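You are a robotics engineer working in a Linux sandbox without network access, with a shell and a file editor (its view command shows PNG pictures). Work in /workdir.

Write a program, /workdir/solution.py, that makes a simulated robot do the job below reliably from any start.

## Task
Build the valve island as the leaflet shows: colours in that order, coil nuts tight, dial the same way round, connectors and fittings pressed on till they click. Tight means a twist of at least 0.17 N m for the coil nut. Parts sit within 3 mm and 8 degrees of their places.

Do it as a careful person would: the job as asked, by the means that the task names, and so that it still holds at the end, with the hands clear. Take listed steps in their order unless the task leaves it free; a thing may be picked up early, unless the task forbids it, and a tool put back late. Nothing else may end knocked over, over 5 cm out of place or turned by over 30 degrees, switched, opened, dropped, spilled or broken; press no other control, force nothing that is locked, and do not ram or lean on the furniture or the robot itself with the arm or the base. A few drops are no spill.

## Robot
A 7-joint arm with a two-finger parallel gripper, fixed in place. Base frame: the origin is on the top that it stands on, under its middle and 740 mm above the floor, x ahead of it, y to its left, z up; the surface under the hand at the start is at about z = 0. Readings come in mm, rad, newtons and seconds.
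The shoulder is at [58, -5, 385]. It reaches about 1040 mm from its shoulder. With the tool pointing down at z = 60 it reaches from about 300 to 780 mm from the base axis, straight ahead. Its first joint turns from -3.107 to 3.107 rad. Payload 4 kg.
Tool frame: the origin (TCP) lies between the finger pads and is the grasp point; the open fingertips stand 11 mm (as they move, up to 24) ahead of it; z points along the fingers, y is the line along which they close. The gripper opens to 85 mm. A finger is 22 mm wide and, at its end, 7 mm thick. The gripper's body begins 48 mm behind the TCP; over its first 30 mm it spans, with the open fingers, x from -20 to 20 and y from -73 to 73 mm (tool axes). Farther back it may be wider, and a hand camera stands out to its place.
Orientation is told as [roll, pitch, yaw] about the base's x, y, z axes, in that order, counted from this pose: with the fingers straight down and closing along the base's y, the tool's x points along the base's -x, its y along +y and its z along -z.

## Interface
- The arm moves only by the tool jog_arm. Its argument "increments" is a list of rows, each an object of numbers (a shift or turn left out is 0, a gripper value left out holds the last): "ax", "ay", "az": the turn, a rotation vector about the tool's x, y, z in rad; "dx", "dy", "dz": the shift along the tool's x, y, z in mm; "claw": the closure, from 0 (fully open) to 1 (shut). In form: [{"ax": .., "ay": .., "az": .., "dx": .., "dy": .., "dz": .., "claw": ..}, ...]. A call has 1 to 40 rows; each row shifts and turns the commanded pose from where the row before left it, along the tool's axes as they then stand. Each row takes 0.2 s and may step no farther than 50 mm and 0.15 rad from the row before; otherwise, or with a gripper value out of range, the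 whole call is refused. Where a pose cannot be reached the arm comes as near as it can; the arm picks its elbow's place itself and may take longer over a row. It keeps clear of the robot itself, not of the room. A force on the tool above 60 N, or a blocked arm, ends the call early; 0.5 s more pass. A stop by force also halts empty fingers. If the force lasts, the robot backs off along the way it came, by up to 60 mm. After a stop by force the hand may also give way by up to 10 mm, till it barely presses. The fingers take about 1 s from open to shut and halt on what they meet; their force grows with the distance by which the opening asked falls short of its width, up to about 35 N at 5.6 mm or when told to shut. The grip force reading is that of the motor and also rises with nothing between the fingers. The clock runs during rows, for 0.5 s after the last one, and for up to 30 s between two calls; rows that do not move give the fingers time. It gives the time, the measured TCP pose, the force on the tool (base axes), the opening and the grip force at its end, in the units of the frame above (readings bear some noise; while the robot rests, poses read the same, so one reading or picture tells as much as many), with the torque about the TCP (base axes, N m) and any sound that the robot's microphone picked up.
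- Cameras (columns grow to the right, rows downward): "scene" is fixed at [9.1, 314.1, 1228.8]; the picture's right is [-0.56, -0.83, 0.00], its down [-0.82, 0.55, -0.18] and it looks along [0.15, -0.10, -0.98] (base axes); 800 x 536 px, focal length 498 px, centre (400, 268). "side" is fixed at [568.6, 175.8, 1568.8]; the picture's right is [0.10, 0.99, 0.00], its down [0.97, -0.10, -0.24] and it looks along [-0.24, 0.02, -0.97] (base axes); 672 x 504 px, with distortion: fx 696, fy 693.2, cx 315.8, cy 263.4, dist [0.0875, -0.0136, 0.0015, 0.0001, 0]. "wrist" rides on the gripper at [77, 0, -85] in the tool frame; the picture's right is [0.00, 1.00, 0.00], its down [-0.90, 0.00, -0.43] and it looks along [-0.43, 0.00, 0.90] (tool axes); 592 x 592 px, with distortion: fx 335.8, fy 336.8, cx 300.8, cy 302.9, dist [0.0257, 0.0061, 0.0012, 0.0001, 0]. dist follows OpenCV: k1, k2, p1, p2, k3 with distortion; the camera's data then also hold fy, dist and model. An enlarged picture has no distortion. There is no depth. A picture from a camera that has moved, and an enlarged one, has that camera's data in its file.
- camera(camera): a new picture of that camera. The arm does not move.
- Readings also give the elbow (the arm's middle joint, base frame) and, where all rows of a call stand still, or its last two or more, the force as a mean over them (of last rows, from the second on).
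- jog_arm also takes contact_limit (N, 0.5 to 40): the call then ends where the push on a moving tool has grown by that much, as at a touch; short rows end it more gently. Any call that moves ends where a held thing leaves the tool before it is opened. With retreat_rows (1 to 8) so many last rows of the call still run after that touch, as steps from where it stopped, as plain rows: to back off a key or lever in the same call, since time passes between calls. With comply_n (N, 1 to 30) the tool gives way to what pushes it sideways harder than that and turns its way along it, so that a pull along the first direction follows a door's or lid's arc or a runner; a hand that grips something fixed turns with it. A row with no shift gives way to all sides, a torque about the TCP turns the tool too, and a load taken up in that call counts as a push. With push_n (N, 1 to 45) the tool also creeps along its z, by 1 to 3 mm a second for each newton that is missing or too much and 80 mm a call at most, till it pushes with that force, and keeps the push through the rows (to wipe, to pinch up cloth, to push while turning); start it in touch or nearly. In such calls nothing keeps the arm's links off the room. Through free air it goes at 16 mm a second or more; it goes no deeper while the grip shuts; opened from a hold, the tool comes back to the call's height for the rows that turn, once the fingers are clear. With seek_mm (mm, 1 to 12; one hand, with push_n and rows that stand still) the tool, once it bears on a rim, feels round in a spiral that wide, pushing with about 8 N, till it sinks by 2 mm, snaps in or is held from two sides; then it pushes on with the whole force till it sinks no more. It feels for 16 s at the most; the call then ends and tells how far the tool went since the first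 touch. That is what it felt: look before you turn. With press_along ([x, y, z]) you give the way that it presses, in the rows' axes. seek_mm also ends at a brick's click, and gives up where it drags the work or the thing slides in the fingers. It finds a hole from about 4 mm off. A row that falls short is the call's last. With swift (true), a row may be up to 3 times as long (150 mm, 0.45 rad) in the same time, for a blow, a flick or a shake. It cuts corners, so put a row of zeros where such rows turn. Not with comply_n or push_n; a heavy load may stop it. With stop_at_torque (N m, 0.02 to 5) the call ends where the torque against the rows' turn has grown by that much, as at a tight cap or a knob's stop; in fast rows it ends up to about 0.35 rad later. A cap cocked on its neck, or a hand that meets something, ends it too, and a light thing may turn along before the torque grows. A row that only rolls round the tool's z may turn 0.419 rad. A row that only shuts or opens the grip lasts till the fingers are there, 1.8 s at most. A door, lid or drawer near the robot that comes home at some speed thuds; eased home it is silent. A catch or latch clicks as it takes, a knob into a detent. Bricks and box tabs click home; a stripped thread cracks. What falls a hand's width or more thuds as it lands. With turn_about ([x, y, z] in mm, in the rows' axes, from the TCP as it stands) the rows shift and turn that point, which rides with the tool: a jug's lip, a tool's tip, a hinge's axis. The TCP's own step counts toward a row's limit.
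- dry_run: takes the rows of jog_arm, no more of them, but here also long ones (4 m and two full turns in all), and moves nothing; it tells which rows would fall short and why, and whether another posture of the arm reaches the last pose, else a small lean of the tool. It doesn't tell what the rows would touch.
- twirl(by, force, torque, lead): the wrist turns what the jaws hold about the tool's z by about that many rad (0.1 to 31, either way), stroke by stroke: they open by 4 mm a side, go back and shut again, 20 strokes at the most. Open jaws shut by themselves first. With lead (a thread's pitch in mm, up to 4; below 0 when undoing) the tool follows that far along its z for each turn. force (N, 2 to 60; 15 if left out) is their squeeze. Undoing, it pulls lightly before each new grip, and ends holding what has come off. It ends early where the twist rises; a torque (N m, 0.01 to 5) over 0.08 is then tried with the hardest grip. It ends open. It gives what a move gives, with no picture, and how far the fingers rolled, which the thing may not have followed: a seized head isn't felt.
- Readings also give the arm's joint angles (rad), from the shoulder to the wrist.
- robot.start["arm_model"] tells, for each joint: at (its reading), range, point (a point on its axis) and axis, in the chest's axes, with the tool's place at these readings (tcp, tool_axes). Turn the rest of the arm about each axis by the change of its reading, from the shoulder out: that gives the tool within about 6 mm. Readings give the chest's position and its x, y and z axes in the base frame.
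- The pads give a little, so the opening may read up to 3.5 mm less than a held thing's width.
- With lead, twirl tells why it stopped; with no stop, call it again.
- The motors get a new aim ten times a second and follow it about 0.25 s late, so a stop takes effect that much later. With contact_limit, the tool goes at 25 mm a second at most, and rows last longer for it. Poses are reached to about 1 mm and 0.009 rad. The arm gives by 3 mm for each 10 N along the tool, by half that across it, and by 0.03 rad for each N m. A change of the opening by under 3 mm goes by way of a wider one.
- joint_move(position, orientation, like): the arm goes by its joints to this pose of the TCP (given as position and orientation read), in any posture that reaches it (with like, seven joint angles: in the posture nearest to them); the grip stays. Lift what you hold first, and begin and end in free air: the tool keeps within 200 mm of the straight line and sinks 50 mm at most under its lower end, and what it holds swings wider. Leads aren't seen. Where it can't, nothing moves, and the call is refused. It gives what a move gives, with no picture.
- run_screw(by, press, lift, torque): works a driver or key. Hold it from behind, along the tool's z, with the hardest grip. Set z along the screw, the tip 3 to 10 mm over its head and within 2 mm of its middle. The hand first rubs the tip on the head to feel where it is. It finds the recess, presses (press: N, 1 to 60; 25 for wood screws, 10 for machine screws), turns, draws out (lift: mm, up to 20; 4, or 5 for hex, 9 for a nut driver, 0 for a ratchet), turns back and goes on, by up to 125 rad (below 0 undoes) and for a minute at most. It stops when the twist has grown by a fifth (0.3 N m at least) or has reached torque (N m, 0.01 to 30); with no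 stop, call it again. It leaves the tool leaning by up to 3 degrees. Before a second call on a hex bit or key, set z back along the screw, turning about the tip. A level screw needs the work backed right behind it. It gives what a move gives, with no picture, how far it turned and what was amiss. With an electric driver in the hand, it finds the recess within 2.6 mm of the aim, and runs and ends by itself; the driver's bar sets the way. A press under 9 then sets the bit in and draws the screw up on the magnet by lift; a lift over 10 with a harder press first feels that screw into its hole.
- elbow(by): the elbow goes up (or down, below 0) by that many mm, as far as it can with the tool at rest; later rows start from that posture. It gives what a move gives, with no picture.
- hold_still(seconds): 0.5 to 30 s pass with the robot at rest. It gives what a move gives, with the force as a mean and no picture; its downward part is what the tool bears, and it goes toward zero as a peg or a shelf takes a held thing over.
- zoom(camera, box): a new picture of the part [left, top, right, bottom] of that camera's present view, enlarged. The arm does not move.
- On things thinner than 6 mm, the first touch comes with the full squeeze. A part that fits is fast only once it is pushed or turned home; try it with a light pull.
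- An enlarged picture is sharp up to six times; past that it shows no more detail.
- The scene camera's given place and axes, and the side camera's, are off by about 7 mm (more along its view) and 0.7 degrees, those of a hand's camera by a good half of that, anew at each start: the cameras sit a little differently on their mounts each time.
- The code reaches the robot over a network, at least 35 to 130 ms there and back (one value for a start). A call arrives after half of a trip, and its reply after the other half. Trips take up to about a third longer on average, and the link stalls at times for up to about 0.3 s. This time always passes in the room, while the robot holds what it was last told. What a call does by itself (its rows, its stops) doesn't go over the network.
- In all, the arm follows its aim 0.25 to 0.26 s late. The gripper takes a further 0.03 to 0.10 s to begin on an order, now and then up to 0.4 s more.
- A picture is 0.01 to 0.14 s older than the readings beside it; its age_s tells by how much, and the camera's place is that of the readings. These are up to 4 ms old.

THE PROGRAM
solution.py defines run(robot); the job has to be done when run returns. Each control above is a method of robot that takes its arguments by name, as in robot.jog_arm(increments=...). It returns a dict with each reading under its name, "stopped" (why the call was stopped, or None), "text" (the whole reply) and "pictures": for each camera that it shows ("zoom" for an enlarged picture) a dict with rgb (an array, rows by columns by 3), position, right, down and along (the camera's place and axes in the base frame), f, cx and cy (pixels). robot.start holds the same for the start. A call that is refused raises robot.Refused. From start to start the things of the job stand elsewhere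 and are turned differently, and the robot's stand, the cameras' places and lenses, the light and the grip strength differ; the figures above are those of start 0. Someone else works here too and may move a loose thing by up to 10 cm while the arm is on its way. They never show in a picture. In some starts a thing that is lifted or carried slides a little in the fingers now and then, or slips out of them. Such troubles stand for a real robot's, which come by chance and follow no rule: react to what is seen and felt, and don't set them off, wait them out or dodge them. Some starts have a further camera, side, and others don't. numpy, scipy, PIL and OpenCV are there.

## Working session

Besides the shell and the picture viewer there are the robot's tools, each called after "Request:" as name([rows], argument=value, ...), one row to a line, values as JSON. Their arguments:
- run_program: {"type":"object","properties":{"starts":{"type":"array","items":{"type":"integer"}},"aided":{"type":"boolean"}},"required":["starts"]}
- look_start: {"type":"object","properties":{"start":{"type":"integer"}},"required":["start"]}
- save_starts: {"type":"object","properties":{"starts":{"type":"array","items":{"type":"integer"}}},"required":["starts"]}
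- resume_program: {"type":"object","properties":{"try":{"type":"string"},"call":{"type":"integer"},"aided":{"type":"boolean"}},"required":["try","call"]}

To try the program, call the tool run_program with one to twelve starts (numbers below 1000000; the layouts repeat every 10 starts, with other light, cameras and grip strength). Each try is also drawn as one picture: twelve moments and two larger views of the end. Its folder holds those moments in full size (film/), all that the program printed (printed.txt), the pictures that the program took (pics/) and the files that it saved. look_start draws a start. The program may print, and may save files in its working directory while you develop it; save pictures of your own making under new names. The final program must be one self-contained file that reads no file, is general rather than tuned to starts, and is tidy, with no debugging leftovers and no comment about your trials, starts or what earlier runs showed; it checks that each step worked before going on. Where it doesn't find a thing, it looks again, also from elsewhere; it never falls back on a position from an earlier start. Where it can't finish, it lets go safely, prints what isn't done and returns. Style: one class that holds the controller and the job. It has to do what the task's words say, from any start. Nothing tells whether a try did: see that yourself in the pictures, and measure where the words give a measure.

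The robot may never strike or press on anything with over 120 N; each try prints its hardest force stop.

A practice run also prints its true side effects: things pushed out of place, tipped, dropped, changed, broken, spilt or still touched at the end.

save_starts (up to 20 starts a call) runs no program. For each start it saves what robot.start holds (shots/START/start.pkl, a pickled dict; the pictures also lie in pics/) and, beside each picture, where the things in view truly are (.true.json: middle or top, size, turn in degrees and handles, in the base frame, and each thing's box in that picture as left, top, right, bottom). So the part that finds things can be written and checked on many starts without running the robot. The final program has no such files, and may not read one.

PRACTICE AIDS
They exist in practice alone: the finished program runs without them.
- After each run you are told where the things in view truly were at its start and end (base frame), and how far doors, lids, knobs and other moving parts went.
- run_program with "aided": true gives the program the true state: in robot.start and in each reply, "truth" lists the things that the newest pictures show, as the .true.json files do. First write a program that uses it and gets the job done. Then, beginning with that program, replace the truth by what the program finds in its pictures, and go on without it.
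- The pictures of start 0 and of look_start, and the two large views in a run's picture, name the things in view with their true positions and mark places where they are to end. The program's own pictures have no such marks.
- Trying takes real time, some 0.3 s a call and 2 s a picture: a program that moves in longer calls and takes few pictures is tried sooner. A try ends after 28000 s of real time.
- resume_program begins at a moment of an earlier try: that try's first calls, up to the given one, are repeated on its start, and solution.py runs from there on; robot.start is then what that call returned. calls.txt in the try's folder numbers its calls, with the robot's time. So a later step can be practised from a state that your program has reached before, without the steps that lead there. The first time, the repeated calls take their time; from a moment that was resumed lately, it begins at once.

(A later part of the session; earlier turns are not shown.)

```bash
cd /workdir && ls dev && wc -l dev/p?.py && cat dev/mk.sh && cat dev/full.py
```

```text
ba.py
ba2.py
ba3.py
base0.py
base1.py
cal0.pkl
cal0.py
chroma.py
core.py
e1.py
e2.py
e3.py
e4.py
e5.py
feat.py
full.py
grip.py
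harness.py
k0.py
kin.py
leaflets.pkl
lg.sh
mk.sh
mock.py
mont.py
off.py
ortho.py
p1.py
p1_018.py
p2.py
p2_018.py
p2_023.py
p3.py
p3_018.py
p3_023.py
p3_old.py
p4.py
p4_018.py
p4_023.py
pfit.py
resume.py
sol_017.py
stand.py
tlie.py
tloc.py
tort.py
tplan.py
tri.py
truth.py
v.py
  410 dev/p1.py
  366 dev/p2.py
  347 dev/p3.py
  406 dev/p4.py
 1529 total
#!/bin/bash
cd /workdir; cat dev/p1.py dev/p2.py dev/p3.py dev/p4.py dev/harness.py "$@" > solution.py; python3 -m py_compile solution.py
def run(robot): start(robot, lambda b: b.build())
```

```bash
cd /workdir && cat dev/p1.py
```

```text
"""Builds the valve island that the leaflet shows, guided by the wrist camera and by touch.

Lengths are in mm, angles in rad, poses are 4 x 4 matrices. A part's frame has its origin at the
foot of the hole or socket it is mounted by, z up and x toward the back of the island.
"""
from functools import lru_cache
from itertools import islice, permutations, product
from types import SimpleNamespace as Rec

import cv2
import numpy as np
from numpy import pi
from numpy.linalg import inv, norm
from scipy.optimize import least_squares
from scipy.spatial.transform import Rotation


# ---------------------------------------------------------------- geometry

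def shift(x=0.0, y=0.0, z=0.0):
    pose = np.eye(4)
    pose[:3, 3] = x, y, z
    return pose


def turn(x=0.0, y=0.0, z=0.0):
    pose = np.eye(4)
    pose[:3, :3] = cv2.Rodrigues(np.array([x, y, z], float))[0]
    return pose


def frame(x_axis, y_axis, z_axis, origin):
    return np.vstack([np.column_stack([x_axis, y_axis, z_axis, origin]), [0, 0, 0, 1]])


def flat(x, y, yaw, z=0.0):
    return shift(x, y, z) @ turn(z=yaw)


def nudge(step):
    return shift(*step[:3]) @ turn(*step[3:])


def carry(pose, points):
    return np.asarray(points, float) @ pose[:3, :3].T + pose[:3, 3]


def rotvec(pose):
    return Rotation.from_matrix(pose[:3, :3]).as_rotvec()


def yaw_of(pose):
    return np.arctan2(pose[1, 0], pose[0, 0])


def tilt_of(pose):
    return np.arccos(np.clip(pose[2, 2], -1, 1))


def apart(a, b):
    """Distance and angle between two poses."""
    return norm(a[:3, 3] - b[:3, 3]), norm(rotvec(inv(a) @ b))


def wrap(angle):
    return (angle + pi) % (2 * pi) - pi


def box(x, y, z, pose=np.eye(4)):
    """A box given by its extents along the axes of a pose."""
    low, high = np.sort([x, y, z], axis=1).T
    middle = pose @ shift(*(low + high) / 2)
    half = (high - low) / 2
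    corners = carry(middle, half * np.array(list(product((-1, 1), repeat=3))))
    return Rec(round=False, frame=middle, back=inv(middle), half=half, corners=corners)


def drum(radius, z, top_radius=None, pose=np.eye(4)):
    """A cylinder or blunt cone round the z axis of a pose."""
    radii = np.array([radius, top_radius or radius], float)
    solid = box((-radii.max(), radii.max()), (-radii.max(), radii.max()), z, pose)
    solid.round, solid.radii = True, radii
    solid.corners = np.vstack([circle(r, h, pose, 20)[0] for r, h in zip(radii, z)])
    return solid


def moved(solid, pose):
    middle = pose @ solid.frame
    return Rec(**{**vars(solid), "frame": middle, "back": inv(middle), "corners": carry(pose, solid.corners)})


def distance(solid, points):
    """Signed distance of points from a solid."""
    local = carry(solid.back, points)
    over = np.abs(local) - solid.half
    if solid.round:
        radius = np.interp(local[..., 2], [-solid.half[2], solid.half[2]], solid.radii)
        over = np.stack([np.hypot(local[..., 0], local[..., 1]) - radius, over[..., 2]], -1)
    return norm(np.maximum(over, 0), axis=-1) + np.minimum(over.max(-1), 0)


def skin(solid, spacing):
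    """Points spread over a solid's surface."""
    axes = [np.linspace(-h, h, int(2 * h / spacing) + 2) for h in solid.half]
    grid = np.stack(np.meshgrid(*axes), -1).reshape(-1, 3)
    grid = grid[np.isclose(np.abs(grid), solid.half).any(1)]
    if solid.round:
        grid[:, :2] /= np.maximum(norm(grid[:, :2], axis=1, keepdims=True) / solid.half[0], 1)
    return carry(solid.frame, grid)


def hides(solid, points, eye):
    """Which points lie behind a solid as seen from the eye."""
    normals, limits = np.vstack([np.eye(3), -np.eye(3)]), np.tile(solid.half, 2)
    if solid.round:
        angles = np.arange(32) * pi / 16
        slope = (solid.radii[0] - solid.radii[1]) / (2 * solid.half[2])
        normals = np.vstack([normals, np.c_[np.cos(angles), np.sin(angles), np.full(32, slope)]])
        limits = np.r_[limits, np.full(32, solid.radii.mean())]
    start = carry(solid.back, points)
    room = limits - 0.15 - start @ normals.T
    rate = (carry(solid.back, eye) - start) @ normals.T
    cut = room / np.where(np.abs(rate) < 1e-9, 1e-9, rate)
    enter = np.where(rate < -1e-9, cut, 0).max(1)
    return enter < np.where(rate >= -1e-9, cut, 1).min(1)


def circle(radius, z, pose=np.eye(4), count=None):
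    """Points and tangents along a circle."""
    angles = np.linspace(0, 2 * pi, count or max(20, int(4 * radius)), endpoint=False)
    cos, sin, one = np.cos(angles), np.sin(angles), np.ones_like(angles)
    return carry(pose, np.c_[radius * cos, radius * sin, z * one]), np.c_[-sin, cos, 0 * one] @ pose[:3, :3].T


def segment(a, b, spacing=1.6):
    """Points and tangents along a straight edge."""
    a, b = np.array(a, float), np.array(b, float)
    count = max(3, int(norm(b - a) / spacing))
    steps = (np.arange(count)[:, None] + 1) / (count + 1)
    return a + steps * (b - a), np.tile((b - a) / norm(b - a), (count, 1))


def edges_of(solid, eye):
    """A solid's edges and, if it is round, its outline as seen from the eye."""
    if not solid.round:
        return [segment(solid.corners[i], solid.corners[i | bit])
                for i in range(8) for bit in (1, 2, 4) if not i & bit]
    heights = -solid.half[2], solid.half[2]
    found = [circle(r, h, solid.frame) for r, h in zip(solid.radii, heights)]
    x, y, z = carry(solid.back, eye)
    radius = solid.radii.mean() + (solid.radii[1] - solid.radii[0]) * z / (2 * solid.half[2])
    if np.hypot(x, y) > 1.3 * abs(radius):
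        for side in (-1, 1):
            angle = np.arctan2(y, x) + side * np.arccos(radius / np.hypot(x, y))
            ends = [(r * np.cos(angle), r * np.sin(angle), h) for r, h in zip(solid.radii, heights)]
            found.append(segment(*carry(solid.frame, ends)))
    return found


# ---------------------------------------------------------------- the robot

DOWN = turn(y=pi)                       # fingers down, closing along y
SHOULDER = np.array([60.0, 0.0, 385.0])
HAND_LENGTH, UPPER_ARM, FOREARM, LINK_RADIUS = 309.5, 420.8, 314.3, 50.0
WRIST_REACH = 243.0, 725.0              # least and greatest distance of the wrist from the shoulder
FULLY_OPEN = 85.0
MAST = [drum(30, (100, 900), pose=shift(-58, 175)), box((-75, 38), (122, 230), (772, 890))]
STAND = MAST + [box((-90, 122), (-131, 218), (68, 101)), drum(120, (0, 14)), drum(52, (100, 430), pose=shift(60))]


def fingertip(gap):
    """How far the fingertips stand ahead of the TCP at an opening."""
    return np.interp(gap, [0, 17, 25, 35, 43, 54, 65, 75, 85],
                     [24.0, 24.2, 23.9, 23.2, 22.2, 20.4, 17.9, 14.8, 10.9])


def fingers(gap):
    """Boxes round both fingers and the palm, in the tool frame."""
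    tip, inner, elbow = fingertip(gap), gap / 2, 63 + 0.15 * gap
    pieces = [(11, inner, inner + 7.3, tip - 38, tip), (8, inner + 7, inner + 14, tip - 46, tip - 6.5),
              (19.5, inner - 1, inner + 15, tip - 58, tip - 39), (14, inner + 14, inner + 34, tip - 58, tip - 46),
              (19.5, inner - 4, (inner + 40 + elbow) / 2, tip - 72, tip - 58),
              (19.5, 0.3 * inner, elbow, -84, tip - 72)]
    return [box((-wide, wide), (side * y0, side * y1), (z0, z1))
            for side in (-1, 1) for wide, y0, y1, z0, z1 in pieces] + [box((-20, 20), (-25, 25), (-75, -48))]


HAND_BODY = [box((-20, 20), (-72, 72), (-100, -84)), drum(43, (-145, -98)), box((-55, -30), (-13, 13), (-125, -85)),
             box((58, 99), (-14, 14), (-120, -83)), box((0, 78), (-46, 46), (-190, -135)), drum(48, (-350, -145))]


@lru_cache(None)
def hand_points(gap, fine=True):
    """Points over the whole hand at an opening, in the tool frame."""
    spacing = 4 if fine else 14
    return np.vstack([skin(solid, spacing) for solid in fingers(gap)]
                     + [skin(solid, spacing + norm(solid.half) / 7) for solid in HAND_BODY])


def clearance(points, solids, enough=30):
    """The least distance of points from solids, up to what is enough."""
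    low, high = points.min(0), points.max(0)
    for solid in solids:
        own_low, own_high = solid.corners.min(0) - max(enough, 0), solid.corners.max(0) + max(enough, 0)
        if (own_low < high).all() and (own_high > low).all():
            near = points[((points > own_low) & (points < own_high)).all(1)]
            enough = min(enough, distance(solid, near).min(initial=enough))
    return enough


def straight(start, goal, step):
    """Tool poses in small steps along a straight line."""
    count = int(max(np.divide(apart(start, goal), (step, 0.13)))) + 1
    way, spin = goal[:3, 3] - start[:3, 3], rotvec(inv(start) @ goal)
    return [shift(*way * part) @ start @ turn(*spin * part) for part in np.arange(1, count + 1) / count]


def over_table(bearing, radius, height=350.0):
    """A tool pose with the fingers down and the camera on the far side of the hand."""
    return shift(*SHOULDER[:2]) @ turn(z=bearing) @ flat(radius, 0, pi, height) @ DOWN


def arm_of(start):
    """The arm's joints and its tool, in the base frame."""
    model, chest = start["arm_model"], frame(*start["chest axes"], start["chest position"])
    axes = np.array(model["axis"]) @ chest[:3, :3].T
    return Rec(at=np.array(model["at"]), range=np.array(model["range"]), points=carry(chest, model["point"]),
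               axes=axes / norm(axes, axis=1, keepdims=True), tool=chest @ frame(*model["tool_axes"], model["tcp"]))


def tool_at(arm, joints):
    """The tool's pose at joint angles, and how it moves with each of them."""
    chain, axes, points = np.eye(4), [], []
    for axis, point, angle in zip(arm.axes, arm.points, joints - arm.at):
        axes.append(chain[:3, :3] @ axis)
        points.append(carry(chain, point))
        link = turn(*axis * angle)
        link[:3, 3] = point - link[:3, :3] @ point
        chain = chain @ link
    tool = chain @ arm.tool
    return tool, np.c_[np.cross(axes, tool[:3, 3] - points), axes].T


def upright_posture(pose):
    """Rough joint angles for a tool pose with the elbow straight up, or None if the wrist cannot be there."""
    x, y, z = pose[:3, 3] - HAND_LENGTH * pose[:3, 2] - SHOULDER
    span, bearing = np.sqrt(x * x + y * y + z * z), np.arctan2(y, x)
    if not WRIST_REACH[0] < span < WRIST_REACH[1] or abs(bearing) > 2.3:
        return None
    elbow = np.arccos((span ** 2 - UPPER_ARM ** 2 - FOREARM ** 2) / (2 * UPPER_ARM * FOREARM))
    shoulder = np.arccos(z / span) - np.arcsin(FOREARM * np.sin(elbow) / span)
    local = turn(z=-bearing) @ pose
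    pitch = pi - np.arctan2(local[0, 2], -local[2, 2])
    twist = np.arctan2(local[1, 0] + local[0, 1], local[0, 0] - local[1, 1])
    return np.array([bearing, shoulder, 0, elbow, 0, pitch - shoulder - elbow, twist])


def clear_of_mast(joints, pose, margin=20):
    """Whether the upper arm and the forearm keep a margin from the robot's mast."""
    bearing, lean = joints[:2]
    elbow = SHOULDER + UPPER_ARM * np.array([np.sin(lean) * np.cos(bearing), np.sin(lean) * np.sin(bearing), np.cos(lean)])
    links = np.vstack([np.linspace(elbow, end, 16) for end in (SHOULDER, pose[:3, 3] - HAND_LENGTH * pose[:3, 2])])
    return all(distance(solid, links).min() > LINK_RADIUS + margin for solid in MAST)


def solve_joints(arm, pose, wanted, stiffness):
    """The joint angles that reach a tool pose and lie nearest to the wanted ones, or None."""
    joints, weights, pull = wanted.copy(), np.array([1, 1, 1, 300, 300, 300]), np.diag(stiffness)
    for _ in range(25):
        tool, slopes = tool_at(arm, joints)
        miss = np.r_[pose[:3, 3] - tool[:3, 3], rotvec(pose @ inv(tool))] * weights
        step = np.linalg.lstsq(np.vstack([slopes * weights[:, None], pull, 0.7 * np.eye(7)]),
                               np.r_[miss, pull @ (wanted - joints), np.zeros(7)], rcond=None)[0]
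        joints += step * min(1, 0.3 / (np.abs(step).max() + 1e-9))
        if np.abs(step).max() < 2e-3:
            break
    return joints if norm(miss) < 1 else None


def posture_for(arm, pose, near=None):
    """Joint angles for a tool pose, near the given ones or with the elbow up and swung aside as needed; or None."""
    upright = upright_posture(pose)
    if upright is None or upright[1] < 0.08:
        return None
    wanted = upright if near is None else near
    needed = [0.3, 0.2, 1.9, 0.002, 1.2, 0.05, 0.08] if near is None else 0
    for swing in (0, 0.3, 0.6, 0.9):
        stiffness = [2 if swing else 0.6, 0.2, 1.2, 0.2, 1, 0.2, 0.4 + 4 * max(abs(wanted[6]) - 2.2, 0)]
        joints = solve_joints(arm, pose, wanted - swing * np.array([1, 0, 1, 0, 0, 0, 0]), stiffness)
        if joints is None:
            break
        if (np.minimum(joints - arm.range[:, 0], arm.range[:, 1] - joints) > needed).all() and clear_of_mast(joints, pose, 32):
            return joints
    return None


# ---------------------------------------------------------------- the parts and the island

def outline(x, y, z, pose=np.eye(4)):
    """The edges of a printed rectangle."""
    corners = carry(pose, [(x[0], y[0], z), (x[1], y[0], z), (x[1], y[1], z), (x[0], y[1], z)])
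    return [segment(a, b, 0.8) for a, b in zip(corners, np.roll(corners, 1, 0))]


def resting(part, pose):
    """A part's pose, turned as given, when it lies on the table with its middle over the origin."""
    return shift(*-carry(pose, part.middle)[:2], -carry(pose, part.points)[:, 2].min()) @ pose


FORWARD = turn(y=-pi / 2)               # z toward the front of the island
ENDWAYS, ANY_WAY = (pi, 0.0), tuple(np.arange(24) * pi / 12)
ON_LEFT, ON_RIGHT, ON_BACK, ON_HEAD = turn(x=-pi / 2), turn(x=pi / 2), turn(y=pi / 2), turn(y=pi)
LENGTHWISE, HEIGHTWISE = turn(z=pi / 2), turn(x=pi / 2)

# solids, marks: what the camera sees of it; rests: how else it may lie after a fall.
# To mount it: width between the fingers; tips: x and z of the fingertips; grips: the ways round it can be
# held; alike: turns that leave it the same; entry: how far over its seat it meets the stud, plug or nipple;
# lean: how far the hand may lean on it.
# To move it: pinches, each a frame with y along the closing fingers and a width; spins: turns that leave them the same.
PARTS = {
    "body": Rec(
        solids=[box((-46.9, 18.8), (-14.85, 14.85), (0, 24)), drum(4.5, (47, 49.2), pose=shift(z=12.2) @ FORWARD)],
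        marks=[circle(r, z, shift(x), round(9 * r)) for r, x in ((4.5, 0), (3.5, -32)) for z in (0, 24)],
        rests=[ON_LEFT, ON_BACK], width=30, tips=[(-22, 10), (-28, 10), (-33, 10)], grips=ENDWAYS, alike=(0,), entry=63, lean=0.33,
        pinches=[(shift(-15.2, 0, 12.2) @ LENGTHWISE, 68), *[(shift(x, 0, 12) @ axes, width) for x in (-14, 5, -33)
                                                             for axes, width in ((np.eye(4), 30), (HEIGHTWISE, 24))]],
        spins=(0,)),
    "coil": Rec(
        solids=[box((-17, 16.9), (-13.8, 13.8), (0, 29.9)), box((-47, -17), (-13.7, 13.7), (0, 13.7)),
                box((-35.7, -30.5), (-5, 5), (13.7, 22.6))],
        marks=[circle(4.4, z, count=40) for z in (0, 29.9)],
        rests=[ON_LEFT, ON_RIGHT, ON_BACK, turn(y=-2.77), ON_HEAD],
        width=28, tips=[(-5, 10), (-2, 16)], grips=ENDWAYS, alike=(0,), entry=39, lean=0.33,
        pinches=[(shift(-4, 0, 14), 28), (shift(-30, 0, 8), 28), (shift(-15, 0, 9) @ LENGTHWISE, 64), (shift(-4, 0, 15) @ HEIGHTWISE, 30)],
        spins=(0,)),
    "nut": Rec(
        solids=[drum(11.45, (0, 14))], marks=[circle(4.3, z, count=40) for z in (0, 14)], rests=[ON_BACK, ON_HEAD],
        width=23.5, tips=[(0, 2.5), (0, 5)], grips=(pi,), alike=ANY_WAY, entry=9, lean=0.035,
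        pinches=[(shift(z=7), 23.5), (shift(z=7) @ HEIGHTWISE, 14)], spins=ANY_WAY),
    "connector": Rec(
        solids=[box((-10.9, 10.9), (-10.9, 10.9), (0, 26)), drum(5.9, (10.9, 19), 4.3, shift(z=17) @ FORWARD)],
        marks=[circle(3.4, 26)], rests=[turn(y=-1.0), ON_LEFT, ON_RIGHT, ON_BACK, ON_HEAD],
        width=22, tips=[(0, 7), (0, 12)], grips=ENDWAYS, alike=(0,), entry=9, lean=0.33,
        pinches=[(shift(z=13), 22), (shift(-4, 0, 17) @ LENGTHWISE, 30), (shift(z=13) @ HEIGHTWISE, 26)], spins=(0,)),
    "silencer": Rec(
        solids=[drum(9.4, (0, 12.2)), drum(9.1, (12.2, 32.3), 7.6)], marks=[], rests=[turn(y=1.66), ON_HEAD],
        width=19, tips=[(0, 3), (0, 7)], grips=(pi,), alike=ANY_WAY, entry=10, lean=0.33,
        pinches=[(shift(z=13), 19), (shift(z=16) @ HEIGHTWISE, 32)], spins=ANY_WAY),
    "cap": Rec(
        solids=[drum(9.9, (0, 20)), drum(11.3, (20, 23.6))], marks=[], rests=[turn(y=1.5), ON_HEAD],
        width=22.5, tips=[(0, 8), (0, 13)], grips=(pi,), alike=ANY_WAY, entry=10, lean=0.33,
        pinches=[(shift(z=13), 21.5), (shift(z=12) @ HEIGHTWISE, 24)], spins=ANY_WAY),
    "gauge": Rec(
        solids=[drum(10.6, (0, 13.9)), drum(18.9, (13.9, 29.4))],
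        marks=[circle(17.1, 29.4), *outline((-13.6, -9.6), (-4, 4), 29.4), *outline((2, 12.4), (-0.6, 0.6), 29.4, turn(z=0.75 * pi))],
        rests=[turn(y=1.03), ON_BACK, ON_HEAD], width=38, tips=[(0, 13), (0, 17)], grips=ANY_WAY, alike=(0,), entry=10, lean=0.33,
        pinches=[(shift(z=21), 38), (shift(z=14.7) @ HEIGHTWISE, 29)], spins=ANY_WAY),
}
for _part in PARTS.values():
    _part.points = np.vstack([skin(solid, 5) for solid in _part.solids] + [solid.corners for solid in _part.solids])
    _part.middle = (_part.points.min(0) + _part.points.max(0)) / 2
    _part.radius = norm(_part.points - _part.middle, axis=1).max()
    _part.rests = [resting(_part, pose) for pose in [np.eye(4), *_part.rests]]

# The island's frame lies on the table, under the stud of station 1.
DECK, STUD_TOP, SHOULDER_TOP = 38.0, 101.0, 41.6
STATIONS = [0.0, -54.0, -108.0, -162.0]
STACK = [("coil", 0, 24), ("nut", 0, 54), ("connector", -33, 38)]       # on each body: kind, x, height over the deck
PORTS = np.array([(x, y, DECK + 0.3) for y in STATIONS for x in (15, -17)])
NIPPLES = np.array([(x, y, SHOULDER_TOP) for x, y in ((10, -218), (-38, -218), (-40, -278), (6, -278))])
MANIFOLD = [box((-66, 38), (-346, 62), (0, 9)), box((-59, 31), (-310, 30), (0, DECK)), box((-70, -59), (-182, 20), (10, 30))]
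MANIFOLD += [drum(4, (DECK, STUD_TOP), pose=shift(y=y)) for y in STATIONS]
MANIFOLD += [drum(3, (DECK, 68), pose=shift(-32, y)) for y in STATIONS]
MANIFOLD += [drum(radius, (DECK, top), pose=shift(x, y)) for x, y, _ in NIPPLES for radius, top in ((10.5, SHOULDER_TOP), (5, 52))]


# The leaflet's frame lies on the table under the middle of its foot. On its page, x runs right and y up.
PAGE = turn(z=-pi / 2) @ turn(x=pi / 3)
LEAFLET = Rec(solids=[box((-212.5, 212.5), (0, 301), (-3, 0), PAGE)], marks=[])
LEAFLET_ROOM = [box((-217, 217), (-3, 305), (-12, 3), PAGE), box((-217, 217), (0, 240), (-135, 0), PAGE)]
DRAWN_BODIES = np.array([(-40 + 15 * station, 56.3 - 3.1 * station, 0) for station in range(4)])
DRAWN_NIPPLES = np.array([(92.5 - 0.3085 * y, 50.5 + 0.3085 * x, 0) for x, y, _ in NIPPLES])


def hold_of(part, tip, way, lean):
    """The tool's pose in a part's frame, leaning about the line along which the fingers close."""
    return shift(tip[0], 0, tip[1]) @ turn(z=way) @ turn(y=lean) @ DOWN @ shift(z=-fingertip(part.width))


def holds_for_moving(part, pose, rest):
    """The ways to take a part from a pose and set it down as in a rest, the surest first: hold, width and rest."""
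    options = []
    for (pinch, width), spin, way in product(part.pinches, part.spins, ENDWAYS):
        axes, ends = turn(z=spin) @ pinch, (pose, rest @ turn(z=-spin))
        slopes = [abs((end @ axes)[2, 1]) for end in ends]
        for pitch in np.arange(64) * pi / 32 if slopes[0] < 0.55 and slopes[1] < 0.1 else ():
            aim = axes @ turn(y=pitch) @ turn(z=way)
            lean = max(tilt_of(end @ aim @ DOWN) for end in ends)
            for depth, aside in product((7, 4, 1, -2), (0, -3, 3)) if lean < 1.1 else ():
                hold = aim @ shift(aside, 0, depth - fingertip(width))
                if min(carry(end @ hold, hand_points(round(width), False))[:, 2].min() for end in ends) > 2:
                    off_middle = norm(pinch[:3, 3] - part.middle)
                    options.append((lean + 2 * sum(slopes) + 0.005 * width + 0.02 * off_middle - 0.04 * depth, hold, width, ends[1]))
                    break
    return [option[1:] for option in sorted(options, key=lambda option: option[0])]


def title(name):
    kind, colour = name
    return f"{colour} {kind}" if colour else kind
```

```bash
cd /workdir && cat dev/p2.py
```

```text
# ---------------------------------------------------------------- pictures

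def lens_of(picture):
    return np.array([[picture["f"], 0, picture["cx"]], [0, picture.get("fy", picture["f"]), picture["cy"]], [0, 0, 1]])


def view_of(picture, tool, mount, screens=()):
    """A picture without distortion, with the camera's place and the solids that may be in its way."""
    rgb, lens, pose = np.ascontiguousarray(picture["rgb"]), lens_of(picture), tool @ mount
    if "dist" in picture:
        distortion = np.array(picture["dist"], float)
        lens = cv2.getOptimalNewCameraMatrix(lens, distortion, rgb.shape[1::-1], 0)[0]
        rgb = cv2.undistort(rgb, lens_of(picture), distortion, None, lens)
    tone = np.log(cv2.GaussianBlur(rgb.astype(np.float32), (0, 0), 0.8) + 6)
    return Rec(tone=tone, size=np.array(rgb.shape[1::-1]), focal=np.diag(lens)[:2], centre=lens[:2, 2],
               tool=tool, pose=pose, back=inv(pose), eye=pose[:3, 3], screens=screens)


def project(view, points):
    local = carry(view.back, points)
    return local[..., :2] / np.maximum(local[..., 2:], 1) * view.focal + view.centre


def sight(view, pixels, plane):
    """Where the rays through pixels meet the xy plane of a pose, in that pose's axes."""
    camera = inv(plane) @ view.pose
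    across = (np.asarray(pixels, float) - view.centre) / view.focal
    rays = across @ camera[:3, :2].T + camera[:3, 2]
    return camera[:3, 3] + rays * camera[2, 3] / np.maximum(-rays[..., 2:], 1e-3)


def framed(view, pixels, border=4):
    return ((pixels >= border) & (pixels < view.size - border)).all(-1)


def lattice(xs, ys):
    """A grid of points in the xy plane, with a row for each y."""
    return np.stack(np.meshgrid(xs, ys, [0.0]), -1)[:, :, 0]


def sample(image, pixels):
    """An image's values at a grid of pixels."""
    pixels = pixels.astype(np.float32)
    return cv2.remap(image, pixels[..., 0], pixels[..., 1], cv2.INTER_LINEAR, borderMode=cv2.BORDER_REPLICATE)


def hue(tone):
    """Warmth, greenness and lightness. Shade alters only the last."""
    red, green, blue = np.moveaxis(tone, -1, 0)
    return np.stack([red - blue, green - (red + blue) / 2, (red + green + blue) / 3], -1)


def hidden(solids, points, eye):
    covered = np.zeros(len(points), bool)
    rays = points - eye
    for solid in solids:
        middle = solid.frame[:3, 3] - eye
        along = np.clip(rays @ middle / (rays ** 2).sum(1), 0, 1)
        near = norm(rays * along[:, None] - middle, axis=1) < norm(solid.half)
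        covered[near] |= hides(solid, points[near], eye)
    return covered


def grown(solid, by):
    return Rec(**{**vars(solid), "half": solid.half + by, "radii": getattr(solid, "radii", 0) + by})


def open_table(view, walls=()):
    """The pixels whose rays reach the table's level near the robot, short of the walls and without meeting a screen."""
    grid = np.stack(np.meshgrid(*[np.arange(1.5, size, 4) for size in view.size]), -1)
    points = sight(view, grid.reshape(-1, 2), shift(z=1)) + [0, 0, 1]
    free = (norm(points - SHOULDER, axis=1) < 1150) & (norm(points[:, :2] - view.eye[:2], axis=1) < 1.4 * view.eye[2])
    free &= ~hidden([grown(solid, 4) for solid in view.screens] + [grown(wall, 11) for wall in walls], points, view.eye)
    free = free.reshape(grid.shape[:2]).astype(np.uint8)
    return cv2.resize(free, tuple(view.size), interpolation=cv2.INTER_NEAREST).astype(bool)


def patches(mask, least):
    """Each connected patch of a mask as an array of pixels."""
    count, labels, stats, _ = cv2.connectedComponentsWithStats(mask.astype(np.uint8))
    for label in range(1, count):
        left, top, width, height, area = stats[label]
        if area >= least:
            yield np.argwhere(labels[top:top + height, left:left + width] == label)[:, ::-1] + [left, top]


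def black_dots(view, plane):
    """Middles, in pixels, of the whole black dots of a port's size on a plane."""
    light = view.tone.mean(-1)
    size = int(14 * view.focal[0] / (view.eye[2] - plane[2, 3])) | 1
    depth = cv2.morphologyEx(np.exp(light), cv2.MORPH_CLOSE, np.ones((size, size), np.uint8)) / np.exp(light)
    found = []
    for pixels in patches(depth > 1.7, 12):
        spots = sight(view, pixels, plane)[:, :2]
        radii = 2 * np.sqrt(np.maximum(np.linalg.eigvalsh(np.cov(spots.T)), 0))
        slack = 0.15 + 0.7 * view.eye[2] / view.focal[0]
        if framed(view, pixels).all() and np.ptp(radii) < slack and abs(radii.mean() - 4) < 0.3 + slack:
            found.append(project(view, carry(plane, np.r_[spots.mean(0), 0])))
    return np.reshape(found, (-1, 2))


def align(model, seen):
    """The flat pose that best carries model points onto seen ones."""
    a, b = [p[:, 0] + 1j * p[:, 1] for p in (model, seen)]
    spin = np.exp(1j * np.angle(np.vdot(a - a.mean(), b - b.mean())))
    origin = b.mean() - spin * a.mean()
    return flat(origin.real, origin.imag, np.angle(spin))


def find_manifold(view):
    """The island's frame, from the pattern of brass nipples and black ports, or None."""
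    colour = hue(view.tone)
    colour -= np.median(colour, (0, 1))
    brass = [sight(view, p.mean(0), shift(z=SHOULDER_TOP))
             for p in patches((colour[..., 0] > 0.6) & (colour[..., 1] > 0.08), 60)]
    dots = sight(view, black_dots(view, shift(z=DECK)), shift(z=DECK))
    best, most = None, 7
    for nipple, dot, own_nipple, own_dot in product(brass, dots, NIPPLES[2:], PORTS[:6]):
        if abs(norm(nipple - dot) - norm((own_nipple - own_dot)[:2])) > 6:
            continue
        pose = align(np.array([own_nipple, own_dot]), np.array([nipple, dot]))
        pairs = [(own, seen) for group, found in ((NIPPLES, brass), (PORTS, dots))
                 for own, seen in product(group, found) if norm((carry(pose, own) - seen)[:2]) < 6]
        if len(pairs) > most:
            best, most = align(*np.swapaxes(pairs, 0, 1)), len(pairs)
    return best


# Warmth, greenness and lightness beside the table's, share of warm pixels, and area in mm^2, for each side that differs.
LOOKS = {
    ("body", "red"): [(1.49, -0.65, -0.8, 0.8, 2700)], ("body", "green"): [(-0.18, 0.72, -0.75, 0, 2600)],
    ("body", "blue"): [(-1.04, 0.06, -0.45, 0, 2600)], ("body", "yellow"): [(1.42, 0.36, -0.15, 0.8, 2700)],
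    ("coil", None): [(0.21, -0.03, -0.88, 0, 1950)], ("nut", None): [(1.14, 0.26, -0.4, 0.7, 660)],
    ("connector", None): [(0.17, -0.02, -0.05, 0.06, 600)], ("silencer", None): [(0.52, 0, -0.72, 0.4, 520)],
    ("cap", None): [(0.98, -0.4, -0.5, 0.7, 720)],
    ("gauge", None): [(0.24, -0.01, 0.33, 0, 1220), (0.2, 0, -0.88, 0.21, 1060), (0.55, 0.04, -0.77, 0.5, 1100)],
}


def beside_table(view, free):
    """A view's colours less the table's, and the pixels that stand out from it."""
    colour = hue(view.tone)
    colour -= np.median(colour[free], 0)
    differs = (colour[..., 0] > 0.09) | (colour[..., 0] < -0.25) | (colour[..., 1] > 0.15)
    differs = cv2.morphologyEx(differs.astype(np.uint8), cv2.MORPH_OPEN, np.ones((2, 2), np.uint8))
    return colour, cv2.morphologyEx(differs, cv2.MORPH_CLOSE, np.ones((3, 3), np.uint8)).astype(bool)


def table_edges(view, colour, free):
    """The bearing and distance from the base of each edge of the table that a view shows."""
    outward = np.arange(0, 1100, 4)
    for bearing in (0, pi / 2, pi, -pi / 2):
        pixels = project(view, carry(turn(z=bearing), lattice(outward, np.arange(-900, 900, 10))))
        shades = sample(np.where(free[..., None], colour, np.nan), pixels)
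        shades[~framed(view, pixels)] = np.nan
        inner = np.roll(shades, 2, 1)
        changes = [(np.roll(shades, -steps, 1) - inner) / (0.033, np.inf, -0.45) for steps in (1, 3, 6, 10)]
        change = np.min(np.max(changes, -1), 0)
        ends = ((change > 1) & (np.abs(inner[..., 0]) < 0.07)).sum(0)
        ends *= ends > 0.6 * np.isfinite(change).sum(0)
        if ends.max() >= 15:
            yield bearing, outward[ends.argmax()]


def find_things(view, colour, differs, free):
    """The things that stand out from the table, each with the part it most resembles."""
    inside = cv2.erode(free.astype(np.uint8), np.ones((3, 3), np.uint8), borderValue=0)
    found = []
    for pixels in patches(differs & free, 30):
        columns, rows = pixels.T
        outline = sight(view, cv2.convexHull(pixels)[:, 0], shift(z=14))[:, :2].astype(np.float32)
        (x, y), size, degrees = cv2.minAreaRect(outline)
        area, whole = cv2.contourArea(outline), inside[rows, columns].all()
        if area < 200 or min(size) < 10 or max(size) > 130:
            continue
        shades = colour[rows, columns]
        look = np.r_[np.median(shades, 0), np.mean(shades[:, 0] > 0.6)]
        unlike = {name: min(np.hypot(norm((look - own[:4]) / [0.25, 0.13, 0.35, 0.2]),
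                                     np.log(area / own[4]) / (0.3 if whole or area > own[4] else 0.9)) for own in sides)
                  for name, sides in LOOKS.items()}
        name = min(unlike, key=unlike.get)
        if whole or unlike[name] < 2:
            spot = np.array([x, y, 14])
            hull = box((-size[0] / 2, size[0] / 2), (-size[1] / 2, size[1] / 2), (0, 34), flat(x, y, np.radians(degrees)))
            blur = norm(spot - view.eye) ** 3 / view.eye[2] ** 2 * (1 if whole else 3)
            found.append(Rec(name=name, unlike=unlike, spot=spot, solids=[hull], blur=blur, pose=None))
    return found


def thing_at(name, pose):
    """An entry for the list of loose things, for a known part at a pose."""
    part = PARTS[name[0]]
    return Rec(name=name, unlike={other: 9 * (other != name) for other in LOOKS}, blur=np.inf, pose=pose,
               spot=np.r_[carry(pose, part.middle)[:2], 14], solids=[moved(solid, pose) for solid in part.solids])


def shown_edges(part, pose, view):
    """Points and tangents on those edges of a part that a view can show."""
    eye = carry(inv(pose), view.eye)
    pieces = [edge for solid in part.solids for edge in edges_of(solid, eye)] + part.marks
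    points, tangents = map(np.vstack, zip(*pieces))
    placed = carry(pose, points)
    shown = framed(view, project(view, placed)) & ~hidden(part.solids, points, eye) & ~hidden(view.screens, placed, view.eye)
    return placed[shown], tangents[shown] @ pose[:3, :3].T


def match_edges(view, points, tangents, reach):
    """For each edge point: how far to its side the picture's edge lies, how strong that is, and which way it faces."""
    rays = points - view.eye
    sideways = np.cross(rays, tangents)
    square = norm(sideways, axis=1) / norm(rays, axis=1)
    sideways /= np.maximum(norm(sideways, axis=1, keepdims=True), 1e-9)
    pitch = max(0.15, 0.7 * norm(rays, axis=1).mean() / view.focal[0])
    steps = pitch * np.arange(-int(reach / pitch) - 3, int(reach / pitch) + 4)
    grid = points[:, None] + steps[:, None] * sideways[:, None]
    profile = sum(sample(view.tone, project(view, grid + slide * tangents[:, None])) for slide in (-0.5, 0, 0.5)) / 3
    change = norm(profile[:, 2:] - profile[:, :-2], axis=-1)
    before, at, after = change[:, :-2], change[:, 1:-1], change[:, 2:]
    strength = np.where((at >= before) & (at > after), at ** 2 / (at ** 2 + 0.07 ** 2), 0)
    best = np.arange(len(points)), (strength * at ** 0.25 * np.exp(-(steps[2:-2] / reach) ** 2)).argmax(1)
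    fine = 0.5 * (before - after)[best] / np.minimum((before - 2 * at + after)[best], -1e-6)
    return steps[2:-2][best[1]] + pitch * np.clip(fine, -1, 1), strength[best] * (square > 0.25), sideways


def fit_edges(part, pose, views, pivot, spread, reaches=(4, 3, 2, 1.2, 0.8)):
    """Moves a part about a pivot, within a spread, onto its edges in the views. Gives its pose and the share that match."""
    spread, total, share = np.array(spread, float), np.zeros(6), 0.0
    for reach in reaches:
        shown = [(view, *shown_edges(part, pose, view)) for view in views]
        matches = [(points, *match_edges(view, points, tangents, reach)) for view, points, tangents in shown if len(points) >= 12]
        if not matches:
            return pose, 0.0
        points, miss, weight, sideways = map(np.concatenate, zip(*matches))
        sideways = sideways @ pivot[:3, :3]
        slope, step = np.c_[sideways, np.cross(carry(inv(pivot), points), sideways)] * spread, np.zeros(6)
        for _ in range(6):
            trust = weight / (1 + ((miss - slope @ step) / (0.3 * reach)) ** 2)
            step = np.linalg.solve(slope.T * trust @ slope + np.eye(6), slope.T @ (trust * miss) - total)
        total += step
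        pose = pivot @ nudge(step * spread) @ inv(pivot) @ pose
        share = np.mean(weight * np.exp(-((miss - slope @ step) / 0.5) ** 2))
    return pose, share


SLIDING, LEANING = (5, 5, 0, 0, 0, 0.3), (5, 5, 5, 0.25, 0.25, 0.3)     # spreads for a part that lies flat, or not


def refit(part, pose, views, spread=SLIDING, reaches=(4, 3, 2, 1.2, 0.8)):
    return fit_edges(part, pose, views, shift(*carry(pose, part.middle)), spread, reaches)


def best_fits(fits, count):
    return sorted(fits, key=lambda fit: -fit[1])[:count]


def grain_of(view, point):
    """A view's edges, blurred to a millimetre at a point, as vectors that turn twice as fast as the edges do."""
    scale = view.focal[0] / norm(point - view.eye)
    down, across = np.gradient(cv2.GaussianBlur(hue(view.tone) * (scale, scale, 0.2 * scale), (0, 0), 0.6 * scale), axis=(0, 1))
    grain = ((down - 1j * across) ** 2).sum(-1)
    grain /= np.abs(grain) + 0.08 ** 2
    return cv2.GaussianBlur(np.dstack([grain.real, grain.imag]).astype(np.float32), (0, 0), 0.8 * scale)


def sweep(part, pose, view, grain, reach):
    """Shifts a part over the table, by up to a reach, to where its edges best follow the grain. Gives its pose and how well."""
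    points, tangents = shown_edges(part, pose, view)
    if len(points) < 12:
        return pose, -1.0
    angles = 2 * np.angle((project(view, points + tangents) - project(view, points)) @ (1, 1j))
    steps = lattice(*[np.arange(-reach, reach + 1, 2)] * 2).reshape(-1, 3)
    scores = (sample(grain, project(view, points + steps[:, None])) * np.c_[np.cos(angles), np.sin(angles)]).mean((1, 2))
    return shift(*steps[scores.argmax()]) @ pose, scores.max()


def locate(part, spot, views, rests, reach):
    """The pose of a part that lies as in one of the rests, within a reach of a spot, and the share of its edges that match."""
    grain, fits = grain_of(views[0], spot), []
    for rest in rests:
        ways = (0,) if len(part.alike) > 1 and abs(rest[2, 2]) > 0.99 else ANY_WAY
        rough = best_fits([sweep(part, flat(*spot[:2], way) @ rest, views[0], grain, reach) for way in ways], 12)
        rough = best_fits([refit(part, pose, views[:1], reaches=(4, 3, 2)) for pose, _ in rough], 6)
        fits += best_fits([refit(part, pose, views, reaches=(3, 2, 1.2, 0.8)) for pose, _ in rough], 1)
    fits = best_fits(fits, 3)
    if len(views) > 1:
        leaning = [refit(part, pose, views, LEANING, (6, 4, 3, 2, 1.2, 0.8)) for pose, _ in fits]
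        fits += [(pose, share) for pose, share in leaning if share > fits[0][1] + 0.15]
    return best_fits(fits, 1)[0]


def ribs_on_top(pose, views):
    """A nut's pose, turned over if need be so that its ribbed face is its top."""
    view = max(views, key=lambda view: abs(pose[:3, 2] @ view.pose[:3, 2]))
    near, far = sorted((pose, pose @ shift(z=14) @ ON_HEAD), key=lambda own: norm(carry(own, (0, 0, 14)) - view.eye))
    rings = np.array([circle(radius, 14, near, 144)[0] for radius in (7, 8, 9, 10)])
    ripples = np.abs(np.fft.rfft(sample(view.tone, project(view, rings)).mean((0, 2)))) / 72
    return near if ripples[20:29].max() > 0.018 else far


def find_leaflet(view, island):
    """The leaflet's frame, from the pale band that its foot makes on the table behind the island, or None."""
    colour = hue(view.tone)
    table = sample(colour, project(view, carry(island, lattice(np.arange(50, 110, 4), np.arange(-400, 100, 4)))))
    colour -= np.median(table, (0, 1))
    paper = np.where((colour[..., 0] > 0.12) & (colour[..., 2] > 0), 1, -1) * open_table(view)
    foot = -np.ones((241, 21), np.float32)
    foot[14:-14, 10:] = 1
    grid, best, most = lattice(np.arange(-140, 141, 2), np.arange(-440, 441, 2)), None, 0.6 * foot.size
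    for yaw in np.arange(-0.5, 0.5, 0.01):
        place = island @ flat(200, -140, yaw)
        pixels = project(view, carry(place, grid))
        scores = cv2.matchTemplate(sample(paper.astype(np.float32), pixels) * framed(view, pixels), foot, cv2.TM_CCORR)
        row, column = np.unravel_index(scores.argmax(), scores.shape)
        if scores.max() > most:
            best, most = place @ shift(*grid[row + 120, column + 10]), scores.max()
    if best is not None:
        return fit_edges(LEAFLET, best, [view], best, (8, 8, 0, 0, 0, 0.03), (12, 8, 5, 3))[0]
    return None


def print_round(view, page, point, reach):
    """The colours of a square of the page's lowest panels, beside the paper's, at five pixels a millimetre."""
    steps = np.arange(-reach, reach + 0.1, 0.2)
    square, blank = point + lattice(steps, steps), lattice(point[0] + np.arange(-15, 15), (14, 17, 78, 81))
    ink, paper = [hue(sample(view.tone, project(view, carry(page, grid)))) for grid in (square, blank)]
    return ink - np.median(paper, (0, 1))


INKS = {"red": (0.6, -0.34), "green": (-0.17, 0.36), "blue": (-0.66, -0.06), "yellow": (0.74, 0.17)}


def read_colours(view, page):
    """The colours of the valve bodies in the drawing of the finished island, from station 1 on, or None."""
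    seen = np.array([np.median(print_round(view, page, point, 2), (0, 1))[:2] for point in DRAWN_BODIES])
    misses = {order: norm(seen - [INKS[name] for name in order], axis=1) for order in permutations(INKS)}
    order = min(misses, key=lambda order: misses[order].sum())
    return order if misses[order].max() < 0.3 else None


def read_dial(light):
    """How a drawn dial is turned, from its label lying toward the bottom of the page, or None."""
    bright = light > np.percentile(light, (30, 90)).mean()
    (x, y), radius = cv2.minEnclosingCircle(max(patches(bright, 1), key=len).astype(np.float32))
    rows, columns = np.indices(light.shape)
    spokes = columns - x + 1j * (rows - y)
    ring = np.abs(np.abs(spokes) / radius - 0.63) < 0.1
    dark = np.maximum(np.median(light[ring]) - light[ring], 0) ** 3
    label = 1j * np.sum(dark * spokes[ring] / np.abs(spokes[ring])) / (dark.sum() + 1e-9)
    if abs(radius - 24.5) > 3 or abs(label) < 0.85:
        return None
    quarter = np.round(np.angle(label) / (pi / 2)) * pi / 2
    return quarter if abs(np.angle(label) - quarter) < 0.2 else np.angle(label)


def read_fittings(view, page):
    """The kind and turn of the fitting on each nipple in the drawing from above, or None."""
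    middles = np.array([np.median(print_round(view, page, point, 2), (0, 1)) for point in DRAWN_NIPPLES])
    cap, gauge = middles[:, 1].argmin(), middles[:, 2].argmax()
    dial = read_dial(print_round(view, page, DRAWN_NIPPLES[gauge], 8)[..., 2])
    if cap == gauge or middles[cap, 1] > -0.25 or dial is None:
        return None
    fittings = [("silencer", 0.0)] * len(NIPPLES)
    fittings[cap], fittings[gauge] = ("cap", 0.0), ("gauge", dial)
    return fittings
```

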